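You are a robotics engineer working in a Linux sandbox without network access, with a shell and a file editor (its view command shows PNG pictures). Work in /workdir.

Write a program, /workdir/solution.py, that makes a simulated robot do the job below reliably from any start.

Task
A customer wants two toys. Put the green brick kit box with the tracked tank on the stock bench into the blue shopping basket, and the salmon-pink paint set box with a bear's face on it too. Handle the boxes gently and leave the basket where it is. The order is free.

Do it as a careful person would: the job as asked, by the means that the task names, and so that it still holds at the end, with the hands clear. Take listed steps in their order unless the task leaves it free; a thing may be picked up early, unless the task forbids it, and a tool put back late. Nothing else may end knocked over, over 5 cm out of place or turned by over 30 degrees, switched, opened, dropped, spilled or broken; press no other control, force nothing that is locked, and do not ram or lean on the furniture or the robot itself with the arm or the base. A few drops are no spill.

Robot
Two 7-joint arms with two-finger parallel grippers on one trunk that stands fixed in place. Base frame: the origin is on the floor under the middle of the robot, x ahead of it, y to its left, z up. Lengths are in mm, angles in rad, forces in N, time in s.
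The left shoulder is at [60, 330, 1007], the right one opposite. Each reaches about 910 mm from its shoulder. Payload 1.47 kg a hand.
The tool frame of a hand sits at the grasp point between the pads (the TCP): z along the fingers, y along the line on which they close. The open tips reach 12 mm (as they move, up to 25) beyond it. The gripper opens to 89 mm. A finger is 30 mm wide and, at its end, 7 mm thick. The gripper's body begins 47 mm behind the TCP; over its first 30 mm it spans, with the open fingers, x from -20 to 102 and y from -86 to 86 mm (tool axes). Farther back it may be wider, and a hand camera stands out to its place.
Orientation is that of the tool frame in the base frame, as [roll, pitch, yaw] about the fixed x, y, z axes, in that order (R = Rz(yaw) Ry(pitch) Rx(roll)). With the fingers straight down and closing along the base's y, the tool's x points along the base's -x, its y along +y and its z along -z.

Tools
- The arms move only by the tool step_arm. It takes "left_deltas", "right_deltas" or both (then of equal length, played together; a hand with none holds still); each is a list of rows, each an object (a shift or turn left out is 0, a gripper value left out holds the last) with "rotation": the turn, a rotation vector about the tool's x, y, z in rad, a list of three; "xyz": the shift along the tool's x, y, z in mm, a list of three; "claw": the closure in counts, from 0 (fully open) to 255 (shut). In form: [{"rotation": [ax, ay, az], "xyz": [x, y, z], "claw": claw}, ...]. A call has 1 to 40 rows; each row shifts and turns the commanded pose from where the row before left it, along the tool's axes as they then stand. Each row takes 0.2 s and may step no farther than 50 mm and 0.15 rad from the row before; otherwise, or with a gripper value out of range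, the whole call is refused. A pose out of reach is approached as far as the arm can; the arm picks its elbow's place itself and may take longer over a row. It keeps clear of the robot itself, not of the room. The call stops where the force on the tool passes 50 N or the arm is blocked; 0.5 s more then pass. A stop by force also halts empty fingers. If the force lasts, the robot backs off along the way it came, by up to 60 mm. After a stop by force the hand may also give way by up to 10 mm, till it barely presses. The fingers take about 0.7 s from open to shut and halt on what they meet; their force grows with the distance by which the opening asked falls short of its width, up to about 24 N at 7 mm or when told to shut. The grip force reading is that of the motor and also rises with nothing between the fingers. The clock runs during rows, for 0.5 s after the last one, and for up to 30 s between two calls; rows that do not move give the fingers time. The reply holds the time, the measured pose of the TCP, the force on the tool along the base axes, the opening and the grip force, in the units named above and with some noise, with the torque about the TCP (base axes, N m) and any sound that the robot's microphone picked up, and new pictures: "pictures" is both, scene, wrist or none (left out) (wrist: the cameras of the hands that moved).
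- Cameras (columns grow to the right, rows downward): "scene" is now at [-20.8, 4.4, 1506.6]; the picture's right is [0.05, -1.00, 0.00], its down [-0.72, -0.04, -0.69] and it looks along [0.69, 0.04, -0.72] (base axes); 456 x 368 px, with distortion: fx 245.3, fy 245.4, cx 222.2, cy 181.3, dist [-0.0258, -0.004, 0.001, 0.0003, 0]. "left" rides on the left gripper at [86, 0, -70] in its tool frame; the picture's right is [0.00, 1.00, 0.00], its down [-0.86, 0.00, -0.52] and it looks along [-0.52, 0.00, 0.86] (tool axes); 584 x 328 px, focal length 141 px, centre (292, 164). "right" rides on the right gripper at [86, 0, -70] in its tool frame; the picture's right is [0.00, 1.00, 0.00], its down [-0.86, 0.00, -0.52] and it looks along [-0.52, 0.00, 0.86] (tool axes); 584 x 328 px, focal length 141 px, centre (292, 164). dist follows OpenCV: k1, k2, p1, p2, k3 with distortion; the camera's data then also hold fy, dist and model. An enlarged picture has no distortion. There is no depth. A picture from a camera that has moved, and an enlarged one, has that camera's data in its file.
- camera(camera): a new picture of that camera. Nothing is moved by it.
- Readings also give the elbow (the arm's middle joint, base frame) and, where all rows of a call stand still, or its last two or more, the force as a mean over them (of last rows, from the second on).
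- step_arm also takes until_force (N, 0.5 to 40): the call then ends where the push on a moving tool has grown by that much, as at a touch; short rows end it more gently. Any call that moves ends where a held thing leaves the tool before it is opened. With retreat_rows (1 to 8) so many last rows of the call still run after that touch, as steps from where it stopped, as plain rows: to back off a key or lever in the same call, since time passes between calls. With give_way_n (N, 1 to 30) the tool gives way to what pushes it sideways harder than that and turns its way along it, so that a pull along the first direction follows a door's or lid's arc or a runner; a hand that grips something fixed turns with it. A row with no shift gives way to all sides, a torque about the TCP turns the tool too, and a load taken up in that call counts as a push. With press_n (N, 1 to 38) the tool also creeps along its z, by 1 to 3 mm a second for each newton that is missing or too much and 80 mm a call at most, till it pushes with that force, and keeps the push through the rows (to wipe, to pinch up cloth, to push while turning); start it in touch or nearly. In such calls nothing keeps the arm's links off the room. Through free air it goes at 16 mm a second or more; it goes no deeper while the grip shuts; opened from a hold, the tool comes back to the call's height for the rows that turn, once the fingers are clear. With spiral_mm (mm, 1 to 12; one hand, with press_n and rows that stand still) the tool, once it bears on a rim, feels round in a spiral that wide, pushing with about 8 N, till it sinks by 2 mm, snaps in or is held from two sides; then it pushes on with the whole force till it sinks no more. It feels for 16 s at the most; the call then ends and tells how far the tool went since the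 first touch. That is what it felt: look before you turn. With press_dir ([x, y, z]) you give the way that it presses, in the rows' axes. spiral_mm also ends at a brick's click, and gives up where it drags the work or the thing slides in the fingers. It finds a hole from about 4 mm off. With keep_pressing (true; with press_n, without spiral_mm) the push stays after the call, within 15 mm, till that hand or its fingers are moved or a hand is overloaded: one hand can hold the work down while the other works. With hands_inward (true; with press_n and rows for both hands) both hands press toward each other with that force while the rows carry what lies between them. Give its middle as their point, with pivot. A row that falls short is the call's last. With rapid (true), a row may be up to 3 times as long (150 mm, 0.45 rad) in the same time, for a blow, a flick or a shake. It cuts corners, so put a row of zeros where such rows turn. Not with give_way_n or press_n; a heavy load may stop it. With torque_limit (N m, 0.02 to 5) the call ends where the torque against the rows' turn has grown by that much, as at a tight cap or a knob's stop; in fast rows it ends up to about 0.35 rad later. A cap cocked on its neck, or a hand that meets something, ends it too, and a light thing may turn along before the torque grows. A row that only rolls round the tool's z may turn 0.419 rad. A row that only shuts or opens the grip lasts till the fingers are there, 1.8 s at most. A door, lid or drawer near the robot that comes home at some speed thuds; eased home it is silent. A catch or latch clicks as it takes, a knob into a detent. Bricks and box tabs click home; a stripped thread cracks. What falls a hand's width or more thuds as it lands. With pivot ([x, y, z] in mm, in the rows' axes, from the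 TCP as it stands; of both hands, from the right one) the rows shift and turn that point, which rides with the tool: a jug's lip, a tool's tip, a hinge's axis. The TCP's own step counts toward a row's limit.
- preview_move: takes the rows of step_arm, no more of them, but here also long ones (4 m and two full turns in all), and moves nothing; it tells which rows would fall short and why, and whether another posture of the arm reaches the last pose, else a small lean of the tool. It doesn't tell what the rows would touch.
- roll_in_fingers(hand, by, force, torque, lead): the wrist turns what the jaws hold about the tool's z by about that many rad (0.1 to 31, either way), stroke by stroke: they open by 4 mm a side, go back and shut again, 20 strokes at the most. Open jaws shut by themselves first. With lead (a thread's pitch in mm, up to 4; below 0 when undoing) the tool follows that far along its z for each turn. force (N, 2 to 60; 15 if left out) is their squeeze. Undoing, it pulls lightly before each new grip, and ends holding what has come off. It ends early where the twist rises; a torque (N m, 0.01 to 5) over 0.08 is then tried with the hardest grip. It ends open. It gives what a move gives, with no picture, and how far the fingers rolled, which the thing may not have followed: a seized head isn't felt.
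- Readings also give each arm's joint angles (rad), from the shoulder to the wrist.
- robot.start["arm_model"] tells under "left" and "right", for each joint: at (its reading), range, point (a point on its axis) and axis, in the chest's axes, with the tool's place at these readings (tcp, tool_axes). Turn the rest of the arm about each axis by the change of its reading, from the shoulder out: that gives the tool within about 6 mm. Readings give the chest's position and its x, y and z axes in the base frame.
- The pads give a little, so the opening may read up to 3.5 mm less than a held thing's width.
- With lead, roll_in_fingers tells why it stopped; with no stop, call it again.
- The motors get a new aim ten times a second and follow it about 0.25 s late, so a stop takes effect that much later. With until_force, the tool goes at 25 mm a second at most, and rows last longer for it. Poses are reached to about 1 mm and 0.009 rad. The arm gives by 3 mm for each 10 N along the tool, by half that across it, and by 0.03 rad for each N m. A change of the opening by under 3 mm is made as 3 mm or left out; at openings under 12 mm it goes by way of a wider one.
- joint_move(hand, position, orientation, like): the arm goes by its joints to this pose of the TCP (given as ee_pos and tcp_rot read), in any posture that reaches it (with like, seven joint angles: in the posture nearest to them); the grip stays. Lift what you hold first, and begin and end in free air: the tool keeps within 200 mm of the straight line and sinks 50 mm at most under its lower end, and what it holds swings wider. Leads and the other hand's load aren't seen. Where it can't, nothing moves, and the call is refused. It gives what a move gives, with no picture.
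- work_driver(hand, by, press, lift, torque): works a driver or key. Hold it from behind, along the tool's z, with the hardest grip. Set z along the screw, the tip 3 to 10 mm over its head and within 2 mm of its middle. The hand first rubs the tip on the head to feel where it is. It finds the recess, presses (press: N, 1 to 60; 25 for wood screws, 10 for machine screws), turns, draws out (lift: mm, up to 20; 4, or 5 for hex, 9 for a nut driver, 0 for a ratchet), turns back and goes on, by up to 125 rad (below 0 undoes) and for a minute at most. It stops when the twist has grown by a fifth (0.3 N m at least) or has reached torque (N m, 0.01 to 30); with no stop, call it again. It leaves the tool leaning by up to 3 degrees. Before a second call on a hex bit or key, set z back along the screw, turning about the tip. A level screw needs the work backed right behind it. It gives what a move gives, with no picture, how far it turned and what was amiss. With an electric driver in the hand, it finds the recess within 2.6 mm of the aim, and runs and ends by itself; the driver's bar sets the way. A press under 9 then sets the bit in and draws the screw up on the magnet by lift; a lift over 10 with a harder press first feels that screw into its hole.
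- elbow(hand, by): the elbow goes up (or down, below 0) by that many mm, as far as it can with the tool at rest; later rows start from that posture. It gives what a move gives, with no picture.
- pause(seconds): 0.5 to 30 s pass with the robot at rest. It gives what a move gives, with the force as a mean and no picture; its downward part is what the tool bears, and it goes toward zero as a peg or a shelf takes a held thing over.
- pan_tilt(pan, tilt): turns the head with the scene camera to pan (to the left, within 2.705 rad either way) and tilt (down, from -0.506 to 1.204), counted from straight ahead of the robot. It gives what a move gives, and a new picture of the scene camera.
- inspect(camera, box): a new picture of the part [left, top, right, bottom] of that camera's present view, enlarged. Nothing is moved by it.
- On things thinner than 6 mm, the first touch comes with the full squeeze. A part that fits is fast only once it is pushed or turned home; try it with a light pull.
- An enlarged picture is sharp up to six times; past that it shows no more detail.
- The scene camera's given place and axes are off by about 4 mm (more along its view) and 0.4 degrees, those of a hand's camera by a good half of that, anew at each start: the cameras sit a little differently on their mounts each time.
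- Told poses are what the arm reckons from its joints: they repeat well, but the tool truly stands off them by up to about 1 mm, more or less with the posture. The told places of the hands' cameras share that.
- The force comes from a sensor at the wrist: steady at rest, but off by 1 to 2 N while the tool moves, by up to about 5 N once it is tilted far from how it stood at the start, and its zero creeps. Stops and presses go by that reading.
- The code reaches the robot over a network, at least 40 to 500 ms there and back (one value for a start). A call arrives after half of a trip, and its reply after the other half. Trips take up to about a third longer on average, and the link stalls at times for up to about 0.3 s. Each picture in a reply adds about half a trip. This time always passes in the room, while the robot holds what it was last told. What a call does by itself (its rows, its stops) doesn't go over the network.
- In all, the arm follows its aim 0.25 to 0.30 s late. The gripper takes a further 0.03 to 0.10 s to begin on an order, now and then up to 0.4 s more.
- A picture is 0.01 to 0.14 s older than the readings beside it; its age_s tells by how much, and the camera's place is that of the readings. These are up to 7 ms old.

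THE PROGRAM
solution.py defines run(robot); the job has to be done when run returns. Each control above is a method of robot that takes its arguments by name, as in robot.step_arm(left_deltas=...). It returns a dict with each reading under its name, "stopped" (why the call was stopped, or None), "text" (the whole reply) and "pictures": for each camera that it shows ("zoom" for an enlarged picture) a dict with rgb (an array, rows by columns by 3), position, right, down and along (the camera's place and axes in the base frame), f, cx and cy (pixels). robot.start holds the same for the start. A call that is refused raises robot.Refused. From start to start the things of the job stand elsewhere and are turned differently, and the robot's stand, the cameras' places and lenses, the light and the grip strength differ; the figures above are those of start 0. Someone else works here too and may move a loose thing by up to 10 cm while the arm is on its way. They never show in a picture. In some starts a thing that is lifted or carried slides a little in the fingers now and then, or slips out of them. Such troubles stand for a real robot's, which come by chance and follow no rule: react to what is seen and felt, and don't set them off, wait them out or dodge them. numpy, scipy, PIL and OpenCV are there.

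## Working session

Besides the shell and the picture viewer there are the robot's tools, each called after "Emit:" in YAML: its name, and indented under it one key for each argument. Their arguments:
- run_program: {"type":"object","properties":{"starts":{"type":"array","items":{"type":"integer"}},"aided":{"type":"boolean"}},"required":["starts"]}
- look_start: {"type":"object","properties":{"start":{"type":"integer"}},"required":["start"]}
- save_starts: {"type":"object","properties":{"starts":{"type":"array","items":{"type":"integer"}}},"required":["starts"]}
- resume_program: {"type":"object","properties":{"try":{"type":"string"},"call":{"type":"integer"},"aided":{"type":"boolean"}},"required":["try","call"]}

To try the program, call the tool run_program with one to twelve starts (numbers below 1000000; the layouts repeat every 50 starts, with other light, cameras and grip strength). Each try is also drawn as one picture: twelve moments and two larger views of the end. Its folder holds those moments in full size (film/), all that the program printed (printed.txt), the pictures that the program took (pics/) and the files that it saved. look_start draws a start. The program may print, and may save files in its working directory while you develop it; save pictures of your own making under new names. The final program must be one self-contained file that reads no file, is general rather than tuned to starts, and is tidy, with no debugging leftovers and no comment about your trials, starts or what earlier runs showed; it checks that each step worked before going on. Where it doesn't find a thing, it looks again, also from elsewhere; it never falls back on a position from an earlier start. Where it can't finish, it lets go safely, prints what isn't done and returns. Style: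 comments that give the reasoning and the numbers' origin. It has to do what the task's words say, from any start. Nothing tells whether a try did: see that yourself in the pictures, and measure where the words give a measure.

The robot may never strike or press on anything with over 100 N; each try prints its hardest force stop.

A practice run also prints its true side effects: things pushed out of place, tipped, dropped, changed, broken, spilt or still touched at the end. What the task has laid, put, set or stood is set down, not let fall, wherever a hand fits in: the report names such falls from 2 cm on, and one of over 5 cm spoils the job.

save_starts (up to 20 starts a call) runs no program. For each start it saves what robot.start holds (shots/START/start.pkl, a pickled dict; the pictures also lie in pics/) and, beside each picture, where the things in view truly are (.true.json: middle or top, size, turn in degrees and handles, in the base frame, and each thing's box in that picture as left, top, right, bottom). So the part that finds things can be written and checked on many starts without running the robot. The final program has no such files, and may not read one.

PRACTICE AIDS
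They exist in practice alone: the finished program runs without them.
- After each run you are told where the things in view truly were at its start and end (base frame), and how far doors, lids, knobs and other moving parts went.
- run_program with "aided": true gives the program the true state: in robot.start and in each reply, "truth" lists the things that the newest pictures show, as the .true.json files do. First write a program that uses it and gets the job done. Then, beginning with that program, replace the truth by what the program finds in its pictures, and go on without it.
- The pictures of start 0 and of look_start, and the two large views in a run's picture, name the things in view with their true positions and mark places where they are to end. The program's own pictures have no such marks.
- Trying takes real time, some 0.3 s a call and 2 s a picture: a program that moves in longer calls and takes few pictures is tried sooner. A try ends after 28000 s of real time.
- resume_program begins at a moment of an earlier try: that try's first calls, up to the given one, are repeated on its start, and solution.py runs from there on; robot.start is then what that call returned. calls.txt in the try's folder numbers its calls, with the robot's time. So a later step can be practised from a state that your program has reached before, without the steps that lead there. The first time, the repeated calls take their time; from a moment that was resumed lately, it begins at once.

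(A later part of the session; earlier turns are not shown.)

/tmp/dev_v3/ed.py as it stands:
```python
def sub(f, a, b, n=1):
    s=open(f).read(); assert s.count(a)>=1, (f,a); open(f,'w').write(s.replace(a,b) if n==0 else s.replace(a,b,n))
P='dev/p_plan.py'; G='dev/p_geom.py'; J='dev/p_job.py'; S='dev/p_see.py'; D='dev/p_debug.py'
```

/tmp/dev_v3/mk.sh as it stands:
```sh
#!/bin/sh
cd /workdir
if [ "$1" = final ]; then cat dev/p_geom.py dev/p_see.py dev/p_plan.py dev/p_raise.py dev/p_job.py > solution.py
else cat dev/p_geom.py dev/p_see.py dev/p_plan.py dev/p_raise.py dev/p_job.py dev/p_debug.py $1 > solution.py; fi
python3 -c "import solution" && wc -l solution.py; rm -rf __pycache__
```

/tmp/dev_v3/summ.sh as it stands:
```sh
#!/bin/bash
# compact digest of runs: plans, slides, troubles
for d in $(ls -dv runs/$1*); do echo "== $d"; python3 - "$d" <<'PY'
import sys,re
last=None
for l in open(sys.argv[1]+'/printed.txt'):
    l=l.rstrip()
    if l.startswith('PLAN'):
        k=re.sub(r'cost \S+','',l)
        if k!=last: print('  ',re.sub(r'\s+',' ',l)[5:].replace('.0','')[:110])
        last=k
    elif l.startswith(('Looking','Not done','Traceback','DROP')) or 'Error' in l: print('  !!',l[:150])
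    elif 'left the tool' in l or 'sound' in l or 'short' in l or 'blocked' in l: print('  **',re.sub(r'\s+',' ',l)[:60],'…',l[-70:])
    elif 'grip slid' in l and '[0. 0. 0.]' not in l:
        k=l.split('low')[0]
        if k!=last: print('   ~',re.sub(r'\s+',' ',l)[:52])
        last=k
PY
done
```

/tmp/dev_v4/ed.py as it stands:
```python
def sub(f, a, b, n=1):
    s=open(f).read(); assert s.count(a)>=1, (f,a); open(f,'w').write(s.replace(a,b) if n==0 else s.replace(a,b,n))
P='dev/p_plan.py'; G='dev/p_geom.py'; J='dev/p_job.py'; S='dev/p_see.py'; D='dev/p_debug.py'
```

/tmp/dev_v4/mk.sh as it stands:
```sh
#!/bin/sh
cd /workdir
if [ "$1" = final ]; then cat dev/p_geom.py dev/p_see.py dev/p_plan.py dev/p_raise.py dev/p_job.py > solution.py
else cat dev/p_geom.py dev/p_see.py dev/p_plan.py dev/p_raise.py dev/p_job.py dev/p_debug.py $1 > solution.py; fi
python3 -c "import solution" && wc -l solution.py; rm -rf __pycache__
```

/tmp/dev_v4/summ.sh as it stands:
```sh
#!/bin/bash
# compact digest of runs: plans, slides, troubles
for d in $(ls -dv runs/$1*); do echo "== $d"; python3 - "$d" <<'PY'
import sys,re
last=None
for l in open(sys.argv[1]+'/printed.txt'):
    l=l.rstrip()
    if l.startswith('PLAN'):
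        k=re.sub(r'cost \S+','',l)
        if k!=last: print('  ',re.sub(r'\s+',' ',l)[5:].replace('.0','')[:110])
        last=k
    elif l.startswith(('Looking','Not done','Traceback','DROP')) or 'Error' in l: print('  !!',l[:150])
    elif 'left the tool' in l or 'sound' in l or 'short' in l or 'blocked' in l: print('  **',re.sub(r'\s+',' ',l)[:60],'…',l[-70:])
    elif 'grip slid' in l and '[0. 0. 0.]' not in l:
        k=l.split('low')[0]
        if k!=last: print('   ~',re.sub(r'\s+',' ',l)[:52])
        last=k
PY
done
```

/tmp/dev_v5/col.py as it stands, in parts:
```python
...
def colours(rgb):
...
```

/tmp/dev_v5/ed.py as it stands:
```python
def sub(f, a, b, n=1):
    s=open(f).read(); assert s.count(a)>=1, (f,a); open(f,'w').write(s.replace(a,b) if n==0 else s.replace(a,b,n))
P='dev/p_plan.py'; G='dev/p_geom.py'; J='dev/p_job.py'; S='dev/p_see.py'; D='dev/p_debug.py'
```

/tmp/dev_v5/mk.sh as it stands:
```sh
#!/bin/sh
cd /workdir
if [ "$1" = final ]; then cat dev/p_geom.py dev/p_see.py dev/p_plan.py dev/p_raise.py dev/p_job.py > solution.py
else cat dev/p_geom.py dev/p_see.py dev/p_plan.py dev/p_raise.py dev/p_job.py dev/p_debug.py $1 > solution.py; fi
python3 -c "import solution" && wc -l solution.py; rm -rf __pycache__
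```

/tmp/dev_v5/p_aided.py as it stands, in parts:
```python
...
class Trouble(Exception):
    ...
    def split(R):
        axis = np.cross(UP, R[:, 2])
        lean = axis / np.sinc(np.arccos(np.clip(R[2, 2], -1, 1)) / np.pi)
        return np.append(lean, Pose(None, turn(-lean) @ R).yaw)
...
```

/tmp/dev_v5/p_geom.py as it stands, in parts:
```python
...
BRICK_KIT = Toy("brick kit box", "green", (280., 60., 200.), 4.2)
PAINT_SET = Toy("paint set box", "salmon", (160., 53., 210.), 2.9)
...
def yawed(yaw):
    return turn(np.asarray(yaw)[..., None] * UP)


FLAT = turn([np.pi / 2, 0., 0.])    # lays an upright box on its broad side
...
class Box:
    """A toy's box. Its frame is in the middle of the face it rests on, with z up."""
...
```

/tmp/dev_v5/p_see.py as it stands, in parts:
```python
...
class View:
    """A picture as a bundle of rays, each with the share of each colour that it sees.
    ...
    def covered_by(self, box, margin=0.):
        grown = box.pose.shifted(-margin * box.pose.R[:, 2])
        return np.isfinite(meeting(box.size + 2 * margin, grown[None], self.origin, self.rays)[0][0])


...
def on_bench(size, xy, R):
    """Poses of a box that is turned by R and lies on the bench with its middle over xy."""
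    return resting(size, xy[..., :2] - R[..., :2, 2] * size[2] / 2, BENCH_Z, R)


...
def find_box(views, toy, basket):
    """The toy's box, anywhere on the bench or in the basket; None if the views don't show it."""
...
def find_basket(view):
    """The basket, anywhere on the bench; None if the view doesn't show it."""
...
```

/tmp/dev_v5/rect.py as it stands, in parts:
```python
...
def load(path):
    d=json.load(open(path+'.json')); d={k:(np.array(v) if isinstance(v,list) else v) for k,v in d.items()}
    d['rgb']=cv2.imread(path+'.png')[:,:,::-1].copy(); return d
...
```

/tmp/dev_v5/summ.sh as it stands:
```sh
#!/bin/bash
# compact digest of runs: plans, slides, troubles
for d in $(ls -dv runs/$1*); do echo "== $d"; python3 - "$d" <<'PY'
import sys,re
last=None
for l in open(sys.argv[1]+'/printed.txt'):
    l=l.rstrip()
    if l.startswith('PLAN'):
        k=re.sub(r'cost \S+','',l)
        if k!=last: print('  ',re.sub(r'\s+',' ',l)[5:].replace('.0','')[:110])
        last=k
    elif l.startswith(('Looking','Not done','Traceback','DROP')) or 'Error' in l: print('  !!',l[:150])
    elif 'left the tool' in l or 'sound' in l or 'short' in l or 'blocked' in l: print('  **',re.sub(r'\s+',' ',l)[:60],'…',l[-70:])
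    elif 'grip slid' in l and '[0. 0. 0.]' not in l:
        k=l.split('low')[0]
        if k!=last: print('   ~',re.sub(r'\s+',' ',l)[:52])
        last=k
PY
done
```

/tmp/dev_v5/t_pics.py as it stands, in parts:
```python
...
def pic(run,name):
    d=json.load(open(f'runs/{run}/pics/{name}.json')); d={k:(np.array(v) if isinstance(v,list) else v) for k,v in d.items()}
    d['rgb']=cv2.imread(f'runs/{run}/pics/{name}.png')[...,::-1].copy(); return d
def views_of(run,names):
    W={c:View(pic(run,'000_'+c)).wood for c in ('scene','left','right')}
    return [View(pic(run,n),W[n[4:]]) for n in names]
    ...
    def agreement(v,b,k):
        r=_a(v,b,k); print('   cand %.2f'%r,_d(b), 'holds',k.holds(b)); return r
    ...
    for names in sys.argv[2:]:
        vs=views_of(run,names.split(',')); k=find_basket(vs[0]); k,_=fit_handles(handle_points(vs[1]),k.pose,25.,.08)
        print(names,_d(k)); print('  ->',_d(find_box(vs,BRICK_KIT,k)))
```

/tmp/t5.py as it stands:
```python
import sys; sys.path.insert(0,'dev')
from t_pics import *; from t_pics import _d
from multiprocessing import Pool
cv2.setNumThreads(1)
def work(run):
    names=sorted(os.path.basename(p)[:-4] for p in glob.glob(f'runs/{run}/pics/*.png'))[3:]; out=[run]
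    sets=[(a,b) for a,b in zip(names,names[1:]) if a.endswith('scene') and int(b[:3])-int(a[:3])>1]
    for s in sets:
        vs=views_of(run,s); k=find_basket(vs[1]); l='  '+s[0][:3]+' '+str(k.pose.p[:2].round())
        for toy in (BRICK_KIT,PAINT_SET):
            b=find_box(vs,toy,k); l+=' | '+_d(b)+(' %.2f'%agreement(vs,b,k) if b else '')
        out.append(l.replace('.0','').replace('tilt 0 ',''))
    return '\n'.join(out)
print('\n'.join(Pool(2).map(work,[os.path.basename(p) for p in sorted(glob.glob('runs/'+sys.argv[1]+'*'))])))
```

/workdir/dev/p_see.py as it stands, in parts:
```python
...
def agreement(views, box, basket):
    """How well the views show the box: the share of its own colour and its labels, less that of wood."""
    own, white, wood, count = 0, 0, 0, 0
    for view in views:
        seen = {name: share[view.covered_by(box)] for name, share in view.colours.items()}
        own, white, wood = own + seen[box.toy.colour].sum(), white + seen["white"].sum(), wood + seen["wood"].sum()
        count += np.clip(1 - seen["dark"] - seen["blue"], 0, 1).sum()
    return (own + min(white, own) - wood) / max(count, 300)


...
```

Emit:
run_program:
  starts: [30,31,32,33,34,35,36,37,38,39]

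```text
start 30: the program ran to its end; ended at 202 s after 62 calls; force stops 0; side effects: none; picture: runs/042_start30/film.png
truly, at the start (base frame, mm): brick kit box middle [722.0, -310.0, 900.0], turned -12.0 degrees; shopping basket middle [643.0, -15.0, 908.0], turned 173.0 degrees; craft kit box middle [576.0, 268.0, 905.0], turned 82.0 degrees; right basket handle middle [478.0, 5.0, 1021.0], turned to -0.0 degrees (shut 0.0, open 97.0); sticky hand toy middle [455.0, -570.0, 814.0], turned -90.0 degrees
truly, at the end (base frame, mm): brick kit box middle [640.0, -51.0, 903.0], turned 1.0 degrees; shopping basket middle [643.0, -15.0, 908.0], turned 173.0 degrees; craft kit box middle [589.0, 45.0, 908.0], turned 173.0 degrees
truly, parts that move: right basket handle turns from 0 (shut) to 97 (open) degrees: -0 at the start, -0 to -0 on the way, -0 at the end; left basket handle turns from 0 (shut) to 97 (open) degrees: -0 at the start, -0 to -0 on the way, -0 at the end; top bench drawer unit drawer slides from 0 (shut) to 475 (open) mm: 0 at the start, 0 to 0 on the way, 0 at the end

start 31: the program ran to its end; ended at 193 s after 60 calls; force stops 0; side effects: none; picture: runs/042_start31/film.png
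truly, at the start (base frame, mm): brick kit box middle [596.0, -319.0, 900.0], turned -126.0 degrees; shopping basket middle [706.0, -8.0, 908.0], turned 1.0 degrees; craft kit box middle [741.0, 325.0, 905.0], turned -159.0 degrees; left basket handle middle [540.0, -10.0, 1021.0], turned to -0.0 degrees (shut 0.0, open 97.0)
truly, at the end (base frame, mm): brick kit box middle [705.0, -46.0, 903.0], turned -179.0 degrees; shopping basket middle [706.0, -8.0, 908.0], turned 1.0 degrees; craft kit box middle [648.0, 38.0, 908.0], turned -179.0 degrees
truly, parts that move: left basket handle turns from 0 (shut) to 97 (open) degrees: -0 at the start, -0 to -0 on the way, -0 at the end; right basket handle turns from 0 (shut) to 97 (open) degrees: -0 at the start, -0 to -0 on the way, -0 at the end; top bench drawer unit drawer slides from 0 (shut) to 475 (open) mm: 0 at the start, 0 to 0 on the way, 0 at the end

start 32: the program ran to its end; ended at 322 s after 104 calls; force stops 0; side effects: none; picture: runs/042_start32/film.png
truly, at the start (base frame, mm): brick kit box middle [743.0, -396.0, 900.0], turned 9.0 degrees; shopping basket middle [700.0, -100.0, 908.0], turned 0.0 degrees; craft kit box middle [847.0, 220.0, 905.0], turned 45.0 degrees; left basket handle middle [534.0, -100.0, 1021.0], turned to -0.0 degrees (shut 0.0, open 97.0)
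truly, at the end (base frame, mm): brick kit box middle [692.0, -136.0, 903.0], turned 0.0 degrees; shopping basket middle [700.0, -100.0, 908.0], turned 0.0 degrees; craft kit box middle [641.0, -45.0, 908.0], turned 0.0 degrees
truly, parts that move: left basket handle turns from 0 (shut) to 97 (open) degrees: -0 at the start, -0 to -0 on the way, -0 at the end; right basket handle turns from 0 (shut) to 97 (open) degrees: -0 at the start, -0 to -0 on the way, -0 at the end; top bench drawer unit drawer slides from 0 (shut) to 475 (open) mm: 0 at the start, 0 to 0 on the way, 0 at the end
Looking again: the brick kit box didn't come up
Looking again: the paint set box slipped out

start 33: the program ran to its end; ended at 484 s after 111 calls; force stops 0; side effects: none; picture: runs/042_start33/film.png
truly, at the start (base frame, mm): brick kit box middle [824.0, -322.0, 900.0], turned 149.0 degrees; shopping basket middle [650.0, -50.0, 908.0], turned 0.0 degrees; craft kit box middle [736.0, 321.0, 905.0], turned 143.0 degrees; left basket handle middle [484.0, -50.0, 1021.0], turned to -0.0 degrees (shut 0.0, open 97.0); sticky hand toy middle [455.0, -520.0, 814.0], turned -90.0 degrees
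truly, at the end (base frame, mm): brick kit box middle [677.0, -268.0, 830.0], turned 179.0 degrees; shopping basket middle [650.0, -44.0, 908.0], turned -1.0 degrees; craft kit box middle [593.0, -31.0, 908.0], turned 150.0 degrees
truly, parts that move: left basket handle turns from 0 (shut) to 97 (open) degrees: -0 at the start, -0 to -0 on the way, -0 at the end; right basket handle turns from 0 (shut) to 97 (open) degrees: -0 at the start, -0 to -0 on the way, -0 at the end; top bench drawer unit drawer slides from 0 (shut) to 475 (open) mm: 0 at the start, 0 to 0 on the way, 0 at the end
Looking again: the brick kit box slipped out
Looking again: the brick kit box slipped out
Looking again: the brick kit box isn't in sight
Looking again: the brick kit box isn't in sight
Looking again: the brick kit box isn't in sight
Not done: the brick kit box is not in the basket.

start 34: the program ran to its end; ended at 189 s after 60 calls; force stops 0; side effects: none; picture: runs/042_start34/film.png
truly, at the start (base frame, mm): brick kit box middle [648.0, -369.0, 900.0], turned -20.0 degrees; shopping basket middle [636.0, -92.0, 908.0], turned -6.0 degrees; craft kit box middle [563.0, 231.0, 905.0], turned 84.0 degrees; left basket handle middle [471.0, -76.0, 1021.0], turned to -0.0 degrees (shut 0.0, open 97.0)
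truly, at the end (base frame, mm): brick kit box middle [629.0, -128.0, 903.0], turned 2.0 degrees; shopping basket middle [636.0, -92.0, 908.0], turned -6.0 degrees; craft kit box middle [594.0, -36.0, 908.0], turned 175.0 degrees
truly, parts that move: left basket handle turns from 0 (shut) to 97 (open) degrees: -0 at the start, -0 to -0 on the way, -0 at the end; right basket handle turns from 0 (shut) to 97 (open) degrees: -0 at the start, -0 to -0 on the way, -0 at the end; top bench drawer unit drawer slides from 0 (shut) to 475 (open) mm: 0 at the start, 0 to 0 on the way, 0 at the end

start 35: the program ran to its end; ended at 192 s after 60 calls; force stops 0; side effects: none; picture: runs/042_start35/film.png
truly, at the start (base frame, mm): brick kit box middle [734.0, -353.0, 900.0], turned -25.0 degrees; shopping basket middle [528.0, 24.0, 908.0], turned -172.0 degrees; craft kit box middle [438.0, 322.0, 905.0], turned -148.0 degrees; right basket handle middle [364.0, 0.0, 1021.0], turned to -0.0 degrees (shut 0.0, open 97.0); left basket handle middle [692.0, 48.0, 1021.0], turned to -0.0 degrees (shut 0.0, open 97.0)
truly, at the end (base frame, mm): brick kit box middle [535.0, -13.0, 903.0], turned 8.0 degrees; shopping basket middle [528.0, 24.0, 908.0], turned -172.0 degrees; craft kit box middle [463.0, 67.0, 908.0], turned -172.0 degrees
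truly, parts that move: right basket handle turns from 0 (shut) to 97 (open) degrees: -0 at the start, -0 to -0 on the way, -0 at the end; left basket handle turns from 0 (shut) to 97 (open) degrees: -0 at the start, -0 to -0 on the way, -0 at the end; top bench drawer unit drawer slides from 0 (shut) to 475 (open) mm: 0 at the start, 0 to 0 on the way, 0 at the end

start 36: the program ran to its end; ended at 195 s after 62 calls; force stops 0; side effects: none; picture: runs/042_start36/film.png
truly, at the start (base frame, mm): brick kit box middle [817.0, -413.0, 900.0], turned 2.0 degrees; shopping basket middle [832.0, 1.0, 908.0], turned -123.0 degrees; craft kit box middle [425.0, 169.0, 905.0], turned 22.0 degrees
truly, at the end (base frame, mm): brick kit box middle [836.0, -26.0, 903.0], turned 34.0 degrees; shopping basket middle [832.0, 1.0, 908.0], turned -123.0 degrees; craft kit box middle [840.0, 77.0, 908.0], turned 27.0 degrees
truly, parts that move: right basket handle turns from 0 (shut) to 97 (open) degrees: -0 at the start, -0 to -0 on the way, -0 at the end; left basket handle turns from 0 (shut) to 97 (open) degrees: -0 at the start, -0 to -0 on the way, -0 at the end; top bench drawer unit drawer slides from 0 (shut) to 475 (open) mm: 0 at the start, 0 to 0 on the way, 0 at the end

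start 37: the program ran to its end; ended at 180 s after 60 calls; force stops 0; side effects: none; picture: runs/042_start37/film.png
truly, at the start (base frame, mm): brick kit box middle [922.0, -326.0, 900.0], turned 9.0 degrees; shopping basket middle [700.0, -50.0, 908.0], turned 0.0 degrees; craft kit box middle [452.0, 158.0, 905.0], turned 5.0 degrees; left basket handle middle [534.0, -50.0, 1021.0], turned to -0.0 degrees (shut 0.0, open 97.0)
truly, at the end (base frame, mm): brick kit box middle [705.0, -87.0, 903.0], turned 0.0 degrees; shopping basket middle [700.0, -50.0, 908.0], turned 0.0 degrees; craft kit box middle [641.0, 1.0, 908.0], turned 0.0 degrees
truly, parts that move: left basket handle turns from 0 (shut) to 97 (open) degrees: -0 at the start, -0 to -0 on the way, -0 at the end; right basket handle turns from 0 (shut) to 97 (open) degrees: -0 at the start, -0 to -0 on the way, -0 at the end; top bench drawer unit drawer slides from 0 (shut) to 475 (open) mm: 0 at the start, 0 to 0 on the way, 0 at the end

start 38: the program ran to its end; ended at 172 s after 60 calls; force stops 0; side effects: none; picture: runs/042_start38/film.png
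truly, at the start (base frame, mm): brick kit box middle [631.0, -358.0, 900.0], turned 154.0 degrees; shopping basket middle [700.0, -100.0, 908.0], turned 0.0 degrees; craft kit box middle [892.0, 207.0, 905.0], turned -168.0 degrees; left basket handle middle [534.0, -100.0, 1021.0], turned to -0.0 degrees (shut 0.0, open 97.0)
truly, at the end (base frame, mm): brick kit box middle [701.0, -136.0, 903.0], turned -172.0 degrees; shopping basket middle [700.0, -100.0, 908.0], turned 0.0 degrees; craft kit box middle [656.0, -51.0, 908.0], turned 180.0 degrees
truly, parts that move: left basket handle turns from 0 (shut) to 97 (open) degrees: -0 at the start, -0 to -0 on the way, -0 at the end; right basket handle turns from 0 (shut) to 97 (open) degrees: -0 at the start, -0 to -0 on the way, -0 at the end; top bench drawer unit drawer slides from 0 (shut) to 475 (open) mm: 0 at the start, 0 to 0 on the way, 0 at the end

start 39: the program ran to its end; ended at 192 s after 60 calls; force stops 0; side effects: none; picture: runs/042_start39/film.png
truly, at the start (base frame, mm): brick kit box middle [469.0, -261.0, 900.0], turned -177.0 degrees; shopping basket middle [650.0, 0.0, 908.0], turned 0.0 degrees; craft kit box middle [508.0, 235.0, 905.0], turned -156.0 degrees; left basket handle middle [484.0, 0.0, 1021.0], turned to -0.0 degrees (shut 0.0, open 97.0)
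truly, at the end (base frame, mm): brick kit box middle [654.0, -38.0, 903.0], turned -172.0 degrees; shopping basket middle [650.0, 0.0, 908.0], turned 0.0 degrees; craft kit box middle [589.0, 52.0, 908.0], turned -179.0 degrees
truly, parts that move: left basket handle turns from 0 (shut) to 97 (open) degrees: -0 at the start, -0 to -0 on the way, -0 at the end; right basket handle turns from 0 (shut) to 97 (open) degrees: -0 at the start, -0 to -0 on the way, -0 at the end; top bench drawer unit drawer slides from 0 (shut) to 475 (open) mm: 0 at the start, 0 to 0 on the way, 0 at the end; second bench drawer unit drawer slides from 0 (shut) to 475 (open) mm: 0 at the start, 0 to 0 on the way, 0 at the end
```

View /workdir/runs/042_start33/film.png

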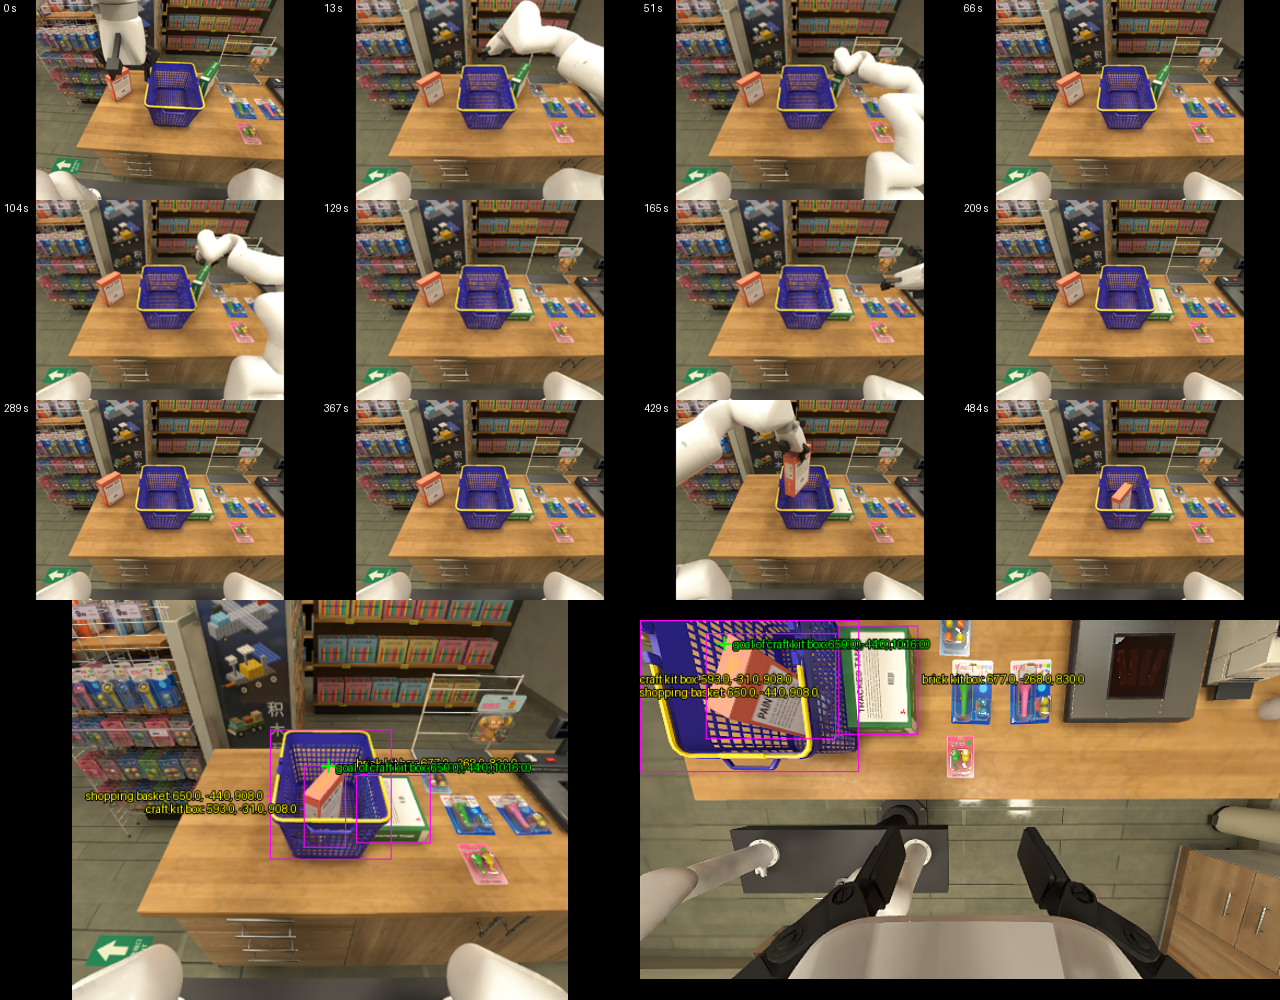

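```bash
cd /workdir && export OMP_NUM_THREADS=1; ls runs/042_start33/pics | grep png | tr '\n' ' '; sed -i 's/k=find_basket(vs\[0\]); k,_=fit_handles(handle_points(vs\[1\]),k.pose,25.,.08)/k=find_basket(vs[1])/' dev/t_pics.py; python3 /tmp/t5.py 042_start33
```

```text
000_left.png 000_right.png 000_scene.png 004_scene.png 007_right.png 010_right.png 013_right.png 018_right.png 020_right.png 030_scene.png 033_right.png 036_right.png 039_right.png 042_right.png 046_right.png 049_right.png 054_scene.png 057_right.png 060_right.png 062_right.png 065_left.png 068_left.png 071_scene.png 073_right.png 076_right.png 078_right.png 081_left.png 083_left.png 086_scene.png 088_right.png 091_right.png 093_right.png 096_left.png 098_left.png 101_scene.png 103_left.png 106_left.png 108_left.png 112_left.png 114_left.png 118_left.png 120_left.png 121_scene.png 122_left.png 130_scene.png 132_left.png 042_start33
  004 [649. -51.] | [ 823.6 -321.   900. ] yaw -31.3 h200 0.71 | [733.4 319.8 905. ] yaw -36.8 h210 0.72
  030 [649. -51.] | [ 800.1 -321.3  900. ] yaw -30.8 h200 0.70 | [733.  319.6 905. ] yaw -36.4 h210 0.70
  054 [649. -44.] | None | [732.3 318.6 905. ] yaw -35.7 h210 0.79
  071 [648. -44.] | None | [731.  318.8 905. ] yaw -37.3 h210 0.80
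  086 [649. -44.] | None | [731.2 319.1 905. ] yaw -37.5 h210 0.79
  101 [648. -43.] | None | [732.2 322.  905. ] yaw -36 h210 0.82
  130 [648. -43.] | None | [589.4 -30.1 905. ] yaw -29.3 h210 0.69
```

```bash
cd /workdir && export OMP_NUM_THREADS=1; python3 dev/t_pics.py 042_start33 054_scene,057_right 054_scene,057_right,060_right,062_right,065_left,068_left | grep -v "fit " ; cat > /tmp/t6.py <<'E'
import sys; sys.path.insert(0,'dev')
from t_pics import *; from t_pics import _d
run='042_start33'; names='054_scene,057_right,060_right,062_right,065_left,068_left'.split(',')
vs=views_of(run,names); k=find_basket(vs[1])
box=Box(BRICK_KIT,np.array(BRICK_KIT.size),on_bench(np.array(BRICK_KIT.size),np.array([677.,-268]),yawed(np.radians(179))@FLAT))
ims=[]
for n,v in zip(names,vs):
    m=v.covered_by(box); print(n,'%.2f'%agreement([v],box,k),m.sum(),{c:round(float(s[m].sum())) for c,s in v.colours.items()}, v.wood)
    p=pic(run,n)['rgb']; sh=p.shape[:2]; cls=np.zeros(sh+(3,))
    for c,col in dict(green=(0,255,0),white=(255,255,255),wood=(160,100,40),blue=(0,0,255),yellow=(255,255,0),floor=(100,100,100),salmon=(255,0,0)).items(): cls+=v.colours[c].reshape(sh)[...,None]*col
    ys,xs=np.nonzero(m.reshape(sh)); cx,cy=int(xs.mean()),int(ys.mean())
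    def crop(a): return cv2.resize(cv2.getRectSubPix(np.uint8(np.clip(a,0,255)),(150,150),(cx,cy)),None,fx=2,fy=2,interpolation=cv2.INTER_NEAREST)
    if len(ims)<4: ims.append(np.vstack([crop(p),crop(cls)]))
cv2.imwrite('pics/v1.png',np.hstack(ims)[...,::-1])
E
python3 /tmp/t6.py
```

```text
054_scene,057_right [648.6 -44.2 803. ] yaw -0.4 tilt 0
   cand 0.05 [721.2 431.3 909. ] yaw 39.9 tilt 53 h280 holds False
   cand 0.33 [ 673.2 -264.5  830. ] yaw -0.1 tilt 90 h200 holds False
   cand 0.04 [775.2 537.6 895.1] yaw 1.5 tilt 41 h200 holds False
   cand 0.04 [726.3 430.5 910.5] yaw 37.7 tilt 52 h280 holds False
   cand -0.00 [428.2 554.6 895.5] yaw -0.4 tilt 41 h200 holds False
   cand 0.33 [ 673.1 -265.9  830. ] yaw -0.1 tilt 90 h200 holds False
  -> None
054_scene,057_right,060_right,062_right,065_left,068_left [648.6 -44.2 803. ] yaw -0.4 tilt 0
   cand 0.32 [ 677.3 -266.1  830. ] yaw -0.0 tilt 90 h200 holds False
   cand 0.04 [785.  581.3 923.5] yaw -1.5 tilt 42 h280 holds False
   cand 0.04 [386.5 679.5 927.5] yaw -38.2 tilt 39 h280 holds False
   cand 0.05 [818.8 663.6 932.7] yaw -8.1 tilt 34 h280 holds False
   cand 0.32 [ 676.6 -267.9  830.1] yaw -90.2 tilt 90 h280 holds False
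   cand 0.32 [ 677.  -268.2  830. ] yaw 89.9 tilt 90 h280 holds False
  -> None
054_scene 0.48 3482 {'green': 599, 'salmon': 0, 'yellow': 190, 'blue': 1117, 'wood': 52, 'white': 1197, 'floor': 20, 'dark': 1} (array([ 0.3, -0.6], dtype=float32), np.float32(130.11331))
057_right 0.18 5554 {'green': 286, 'salmon': 0, 'yellow': 215, 'blue': 1979, 'wood': 34, 'white': 1060, 'floor': 711, 'dark': 629} (array([ 0.3, -0.5], dtype=float32), np.float32(144.74979))
060_right 0.54 4092 {'green': 1114, 'salmon': 0, 'yellow': 68, 'blue': 13, 'wood': 9, 'white': 2514, 'floor': 49, 'dark': 0} (array([ 0.3, -0.5], dtype=float32), np.float32(144.74979))
062_right 0.52 5605 {'green': 1457, 'salmon': 0, 'yellow': 21, 'blue': 10, 'wood': 7, 'white': 3604, 'floor': 143, 'dark': 41} (array([ 0.3, -0.5], dtype=float32), np.float32(144.74979))
065_left 0.01 5303 {'green': 14, 'salmon': 0, 'yellow': 0, 'blue': 2384, 'wood': 0, 'white': 495, 'floor': 30, 'dark': 0} (array([ 0.3, -0.6], dtype=float32), np.float32(129.11435))
068_left 0.02 7085 {'green': 38, 'salmon': 0, 'yellow': 0, 'blue': 3323, 'wood': 0, 'white': 737, 'floor': 14, 'dark': 0} (array([ 0.3, -0.6], dtype=float32), np.float32(129.11435))
```

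View /workdir/pics/v1.png

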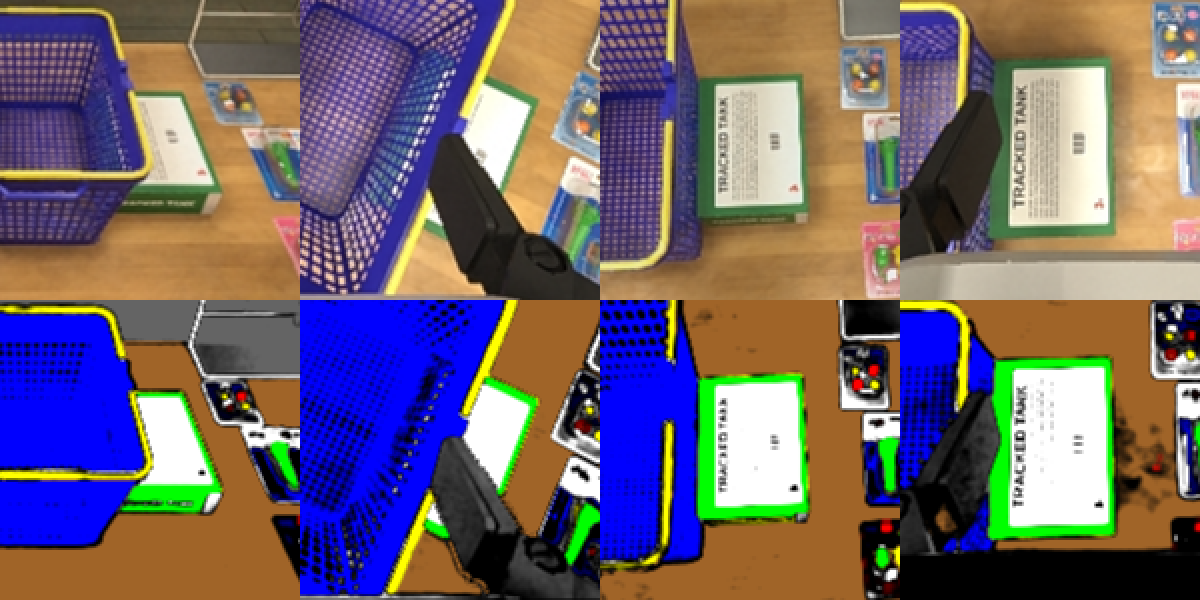

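```bash
cd /workdir && export OMP_NUM_THREADS=1 && cat > dev/t_agree.py <<'E'
# all candidates of find_box in logged surveys, with the colour sums under them
import sys,pickle; sys.path.insert(0,'dev')
import t_pics
from t_pics import *
from multiprocessing import Pool
cv2.setNumThreads(1)
NAME={BRICK_KIT:'brick kit box',PAINT_SET:'craft kit box'}
C=[]
def ag(views,box,k):
    rows=[]
    for v in views:
        m=v.covered_by(box); s={n:x[m] for n,x in v.colours.items()}
        rows.append([s[box.toy.colour].sum(),s['white'].sum(),s['wood'].sum(),np.clip(1-s['dark']-s['blue'],0,1).sum()])
    C.append((box.middle,box.stands,np.array(rows))); return 0.
t_pics.agreement=ag
def sets_of(L,n):
    if n[:3] in('012','013') and len(L)>5 and list(L[-1]['pictures'])==['scene']: return [[L[-4],L[-3]],[L[-4],L[-2]]]
    out=[]
    for i,a in enumerate(L[:-1]):
        if a['tag'].startswith('look_with_head') and 'survey' in L[i+1]['tag']:
            out.append(L[i:i+2])
            if i+2<len(L) and L[i+2]['tag'].startswith('look_from_above<survey'): out.append(L[i:i+3])
    return out
def work(f):
    L=pickle.load(open(f,'rb')); W={c:View(p).wood for c,p in L[0]['pictures'].items()}; n=f.split('/')[-2]; out=[]; seen=set(); plain=0
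    for es in sets_of(L,n):
        T=es[-1]['truth']; vs=None
        for toy in NAME:
            t=T.get(NAME[toy])
            if not t: continue
            key=(toy.name,len(es),tuple(np.round(np.array(t['centre'])/40)))
            if key in seen or (t['tilt']<3 and (plain>=2 or int(n[:3])<30)): continue
            seen.add(key); plain+=t['tilt']<3
            if vs is None:
                vs=[View(p,W.get(c)) for e in es for c,p in e['pictures'].items()]; k=find_basket(vs[1])
            if k is None: continue
            C.clear(); find_box(vs,toy,k)
            out+=[(f"{n}:{es[-1]['n']} {len(es)}v {toy.colour} tilt {t['tilt']}",np.linalg.norm(m-t['centre']),m,st,rows) for m,st,rows in C]
    return out
if __name__=='__main__':
    fs=[f for f in sorted(glob.glob('runs/0*/log2.pkl')) if int(f[5:8])>=12]
    R=sum(Pool(2).map(work,fs,1),[]); pickle.dump(R,open('/tmp/agree.pkl','wb')); print(len(R))
E
time python3 dev/t_agree.py
```

```text
Still running in the background as job /tmp/bash_jobs.1000/6601a4880d9d (pid 8276).
```

```bash
cat /tmp/bash_jobs.1000/6601a4880d9d/std*; ps aux | grep t_agree | head -4; ls /workdir/runs/0*/log2.pkl | wc -l; free -m
```

```text
agent     8501  0.0  0.0   4320  2676 ?        S    10:16   0:00 grep t_agree
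95
               total        used        free      shared  buff/cache   available
Mem:            3987         655        3018          13         544        3331
Swap:              0           0           0
```

```bash
cd /workdir && cat /tmp/bash_jobs.1000/6601a4880d9d/std*; cat > /tmp/t7.py <<'E'
import pickle,numpy as np
R=pickle.load(open('/tmp/agree.pkl','rb'))
from collections import defaultdict
def pooled(c):
    def f(rows):
        o,w,d,n=rows.sum(0); return (o+min(w,c*o)-d)/max(n,300)
    return f
def best(c):
    return lambda rows: max((o+min(w,c*o)-d)/max(n,1000) for o,w,d,n in rows)
for name,f in (('pool1',pooled(1)),('pool2',pooled(2)),('pool3',pooled(3)),('best1',best(1)),('best2',best(2))):
    T=defaultdict(lambda:-1); F=[]
    for n,e,m,st,rows in R:
        if e<40: T[n]=max(T[n],f(rows))
        elif e>200: F.append((round(float(f(rows)),2),n,m.round().tolist()))
    t=sorted((round(float(v),2),n) for n,v in T.items()); F.sort(reverse=True)
    print(name,len(t),'true low',[x[0] for x in t[:12]],'false high',[x[0] for x in F[:12]])
    if name in('pool1','pool2'): print('    ',t[:4],'\n    ',F[:4])
print(sorted({n for n,*_ in R}-set(T)))
E
python3 /tmp/t7.py
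```

```text
real	44m42.483s
user	83m56.098s
sys	0m6.472s
1302
pool1 212 true low [0.49, 0.49, 0.49, 0.49, 0.49, 0.5, 0.5, 0.5, 0.5, 0.5, 0.51, 0.52] false high [0.31, 0.28, 0.26, 0.24, 0.23, 0.22, 0.21, 0.2, 0.19, 0.19, 0.19, 0.18]
     [(0.49, '013_start112:26 2v green tilt 90'), (0.49, '016_start112:5 3v green tilt 90'), (0.49, '022_start112:5 3v green tilt 90'), (0.49, '033_start207:5 2v green tilt 0')] 
     [(0.31, '031_start158:5 2v salmon tilt 0', [810.0, 560.0, 826.0]), (0.28, '040_start257:5 2v salmon tilt 0', [1095.0, 717.0, 881.0]), (0.26, '040_start257:7 3v salmon tilt 0', [1101.0, 706.0, 881.0]), (0.24, '030_start8:92 2v salmon tilt 180', [862.0, -63.0, 884.0])]
pool2 212 true low [0.49, 0.49, 0.52, 0.53, 0.53, 0.54, 0.56, 0.56, 0.57, 0.57, 0.59, 0.59] false high [0.34, 0.31, 0.28, 0.26, 0.23, 0.22, 0.21, 0.2, 0.19, 0.19, 0.19, 0.18]
     [(0.49, '033_start207:5 2v green tilt 0'), (0.49, '034_start207:5 2v green tilt 0'), (0.52, '020_start105:3 2v green tilt 90'), (0.53, '021_start105:3 2v green tilt 90')] 
     [(0.34, '030_start8:92 2v salmon tilt 180', [862.0, -63.0, 884.0]), (0.31, '031_start158:5 2v salmon tilt 0', [810.0, 560.0, 826.0]), (0.28, '040_start257:5 2v salmon tilt 0', [1095.0, 717.0, 881.0]), (0.26, '040_start257:7 3v salmon tilt 0', [1101.0, 706.0, 881.0])]
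pool3 212 true low [0.49, 0.49, 0.52, 0.53, 0.53, 0.54, 0.56, 0.56, 0.57, 0.57, 0.59, 0.59] false high [0.34, 0.31, 0.28, 0.26, 0.23, 0.22, 0.22, 0.21, 0.21, 0.21, 0.2, 0.19]
best1 212 true low [0.51, 0.51, 0.55, 0.55, 0.56, 0.56, 0.56, 0.56, 0.57, 0.58, 0.6, 0.6] false high [0.93, 0.66, 0.4, 0.34, 0.33, 0.29, 0.27, 0.26, 0.24, 0.24, 0.24, 0.23]
best2 212 true low [0.51, 0.51, 0.55, 0.57, 0.58, 0.6, 0.6, 0.61, 0.61, 0.61, 0.62, 0.62] false high [0.93, 0.66, 0.4, 0.34, 0.33, 0.33, 0.29, 0.27, 0.26, 0.24, 0.24, 0.24]
['017_start101:3 2v green tilt 74', '023_start101:3 2v green tilt 74', '023_start101:46 2v green tilt 75', '034_start253:53 2v salmon tilt 90', '034_start253:56 3v salmon tilt 90']
```

```bash
cd /workdir && python3 - <<'E'
import sys; sys.path.insert(0,'dev')
from ed import *
sub(S,'''    return (own + min(white, own) - wood) / max(count, 300)''','''    # White alone proves nothing, but the label on a box's back is up to three times its coloured border.
    return (own + min(white, 3 * own) - wood) / max(count, 300)''')
E
dev/mk.sh; sed -n 36,46p runs/042_start33/calls.txt
```

```text
1350 solution.py
36 121.3 s step_arm
37 121.4 s camera
38 122.9 s step_arm
39 126.5 s step_arm
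40 128.8 s joint_move
41 129.9 s pan_tilt
42 131.8 s step_arm
43 136.2 s step_arm
44 136.2 s camera
45 165.0 s step_arm
46 165.1 s camera
```

Emit:
resume_program:
  try: "042_start33"
  call: 39
  aided: true

```text
start 33: the program ran to its end; ended at 339 s after 57 calls; force stops 0; side effects: none; picture: runs/043_start33/film.png
truly, at the start (base frame, mm): brick kit box middle [824.0, -322.0, 900.0], turned 149.0 degrees; shopping basket middle [650.0, -50.0, 908.0], turned 0.0 degrees; craft kit box middle [736.0, 321.0, 905.0], turned 143.0 degrees; left basket handle middle [484.0, -50.0, 1021.0], turned to -0.0 degrees (shut 0.0, open 97.0); sticky hand toy middle [455.0, -520.0, 814.0], turned -90.0 degrees
truly, at the end (base frame, mm): brick kit box middle [677.0, -268.0, 830.0], turned 179.0 degrees; shopping basket middle [650.0, -44.0, 908.0], turned -1.0 degrees; craft kit box middle [592.0, 24.0, 908.0], turned 180.0 degrees
truly, parts that move: left basket handle turns from 0 (shut) to 97 (open) degrees: -0 at the start, -0 to -0 on the way, -0 at the end; right basket handle turns from 0 (shut) to 97 (open) degrees: -0 at the start, -0 to -0 on the way, -0 at the end; top bench drawer unit drawer slides from 0 (shut) to 475 (open) mm: 0 at the start, 0 to 0 on the way, 0 at the end
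```

```bash
cd /workdir && dev/summ.sh 043 | cut -c1-170; grep SURVEY runs/043_start33/printed.txt | cut -c1-170; cat dev/t_raise.py
```

```text
== runs/043_start33
   push [ 674.3 -267.2 830. ] yaw -0.4 tilt 0 h60 edge 298 now inf push 45 None
  !! Looking again: the brick kit box lies where it can't be stood up
   push [ 674.3 -267.6 830. ] yaw 0 tilt 0 h60 edge 298 now inf push 45 None
  !! Looking again: the brick kit box lies where it can't be stood up
   push [ 676.7 -267.6 830. ] yaw 0.5 tilt 0 h60 edge 299 now inf push 45 None
  !! Looking again: the brick kit box lies where it can't be stood up
   salmon left cost 1.2/5.3 tilt 28 [-14. 0. 191.] askew 0 [[0, 0, 100], [0, 0, 50]] [-59. 65.] 0
  !! Not done: the brick kit box is not in the basket.
SURVEY basket [649.1 -44.5 803. ] yaw -0.4 tilt 0 | green [ 674.3 -267.2  830. ] yaw -0.4 tilt 90 h200 | salmon [732.  319.4 905. ] yaw -36.7 tilt 0 h210
SURVEY basket [648.5 -44.2 803. ] yaw -0.4 tilt 0 | green [ 674.3 -267.6  830. ] yaw 0.0 tilt 90 h200 | salmon [731.4 318.5 905. ] yaw -37.8 tilt 0 h210
SURVEY basket [648.9 -44.2 803. ] yaw -0.4 tilt 0 | green [ 676.7 -267.6  830. ] yaw 0.5 tilt 90 h200 | salmon [731.8 318.9 905. ] yaw -37.4 tilt 0 h210
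SURVEY basket [648.  -43.6 803. ] yaw -0.4 tilt 0 | green [ 671.7 -266.9  830. ] yaw -0.2 tilt 90 h200 | salmon [731.9 321.8 905. ] yaw -37.3 tilt 0 h210
SURVEY basket [648.1 -43.4 803. ] yaw -0.3 tilt 0 | green [ 672.7 -266.7  830. ] yaw -0.5 tilt 90 h200 | salmon [590.7  25.5 905. ] yaw 1.4 tilt 0 h210
import sys; sys.path.insert(0,'dev')
from t_see import *
exec(open('dev/p_plan.py').read()+open('dev/p_raise.py').read())
np.set_printoptions(precision=0,suppress=True)
def flat(T,toy):
    t=T[NAME[toy]]; size=np.array(toy.size); return Box(toy,size,on_bench(size,np.array(t['centre']),yawed(np.radians(t['yaw']))@FLAT))
axs=[np.full((400,400,3),255,np.uint8) for _ in range(8)]; lab=[]
px=lambda q: np.int32(np.stack([200-(q[...,1]-Y0)*.45,400-(q[...,0]-130)*.45],-1))
def poly(ax,pose,half,c,**k):
    q=pose.place(np.array([[1,1,0],[1,-1,0],[-1,-1,0],[-1,1,0],[1,1,0]])*[half[0],half[1],0]); cv2.polylines(ax,[px(q)],True,dict(b=(0,0,255),g=(0,150,0),r=(255,0,0),m=(255,0,255))[c])
for ax,(r,toy) in zip(axs,[('012_start101',BRICK_KIT),('012_start105',BRICK_KIT),('012_start113',BRICK_KIT),('013_start112',BRICK_KIT),('013_start118',BRICK_KIT),('013_start100',BRICK_KIT),('013_start115',PAINT_SET),('013_start117',PAINT_SET)]):
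    L=pickle.load(open(f'runs/{r}/log2.pkl','rb')); W=woods(L); e=L[-1]; cam=next(iter(e['pictures'])); T=L[-1]['truth']
    box=flat(T,toy); k=tbasket(T); other=tbox(T,[t for t in NAME if t is not toy][0])
    edge,cl=bench_around(View(e['pictures'][cam],W[cam]),box); t0=time.time()
    slab=as_slab(box); hand=nearer_hand(box.middle)
    path,cost=best_push(slab,hand,[k,other],edge,cl)
    print(r,box.middle,np.degrees(box.pose.yaw).round(),'basket',k.pose.p[:2],'edge',round(edge),len(cl),'%.0fs'%(time.time()-t0),round(cost,1))
    Y0=box.middle[1]; [cv2.circle(ax,tuple(map(int,q)),1,(90,90,90)) for q in px(cl)]; poly(ax,k.pose,MOUTH_HALF+19,'b'); poly(ax,slab.pose,slab.size/2,'g'); cv2.polylines(ax,[px(np.array([[edge,-900],[edge,900]]))],False,(0,0,0)); lab.append(f'{r} {cost:.1f}')
    if path is not None:
        print('     ',path.p[0],path.p[-1],np.degrees([path[0].yaw,path[-1].yaw,np.arccos(min(1,-path.R[0,2,2]))]))
        lev=lambda q: upright(*q.p,q.yaw)
        poly(ax,lev(path[-1])@lev(path[0]).inverse()@slab.pose,slab.size/2,'r')
        for q in path: poly(ax,lev(q),[15,50],'m',lw=.5)
sheet(axs,'pics/v1.png',4,1,lab)
```

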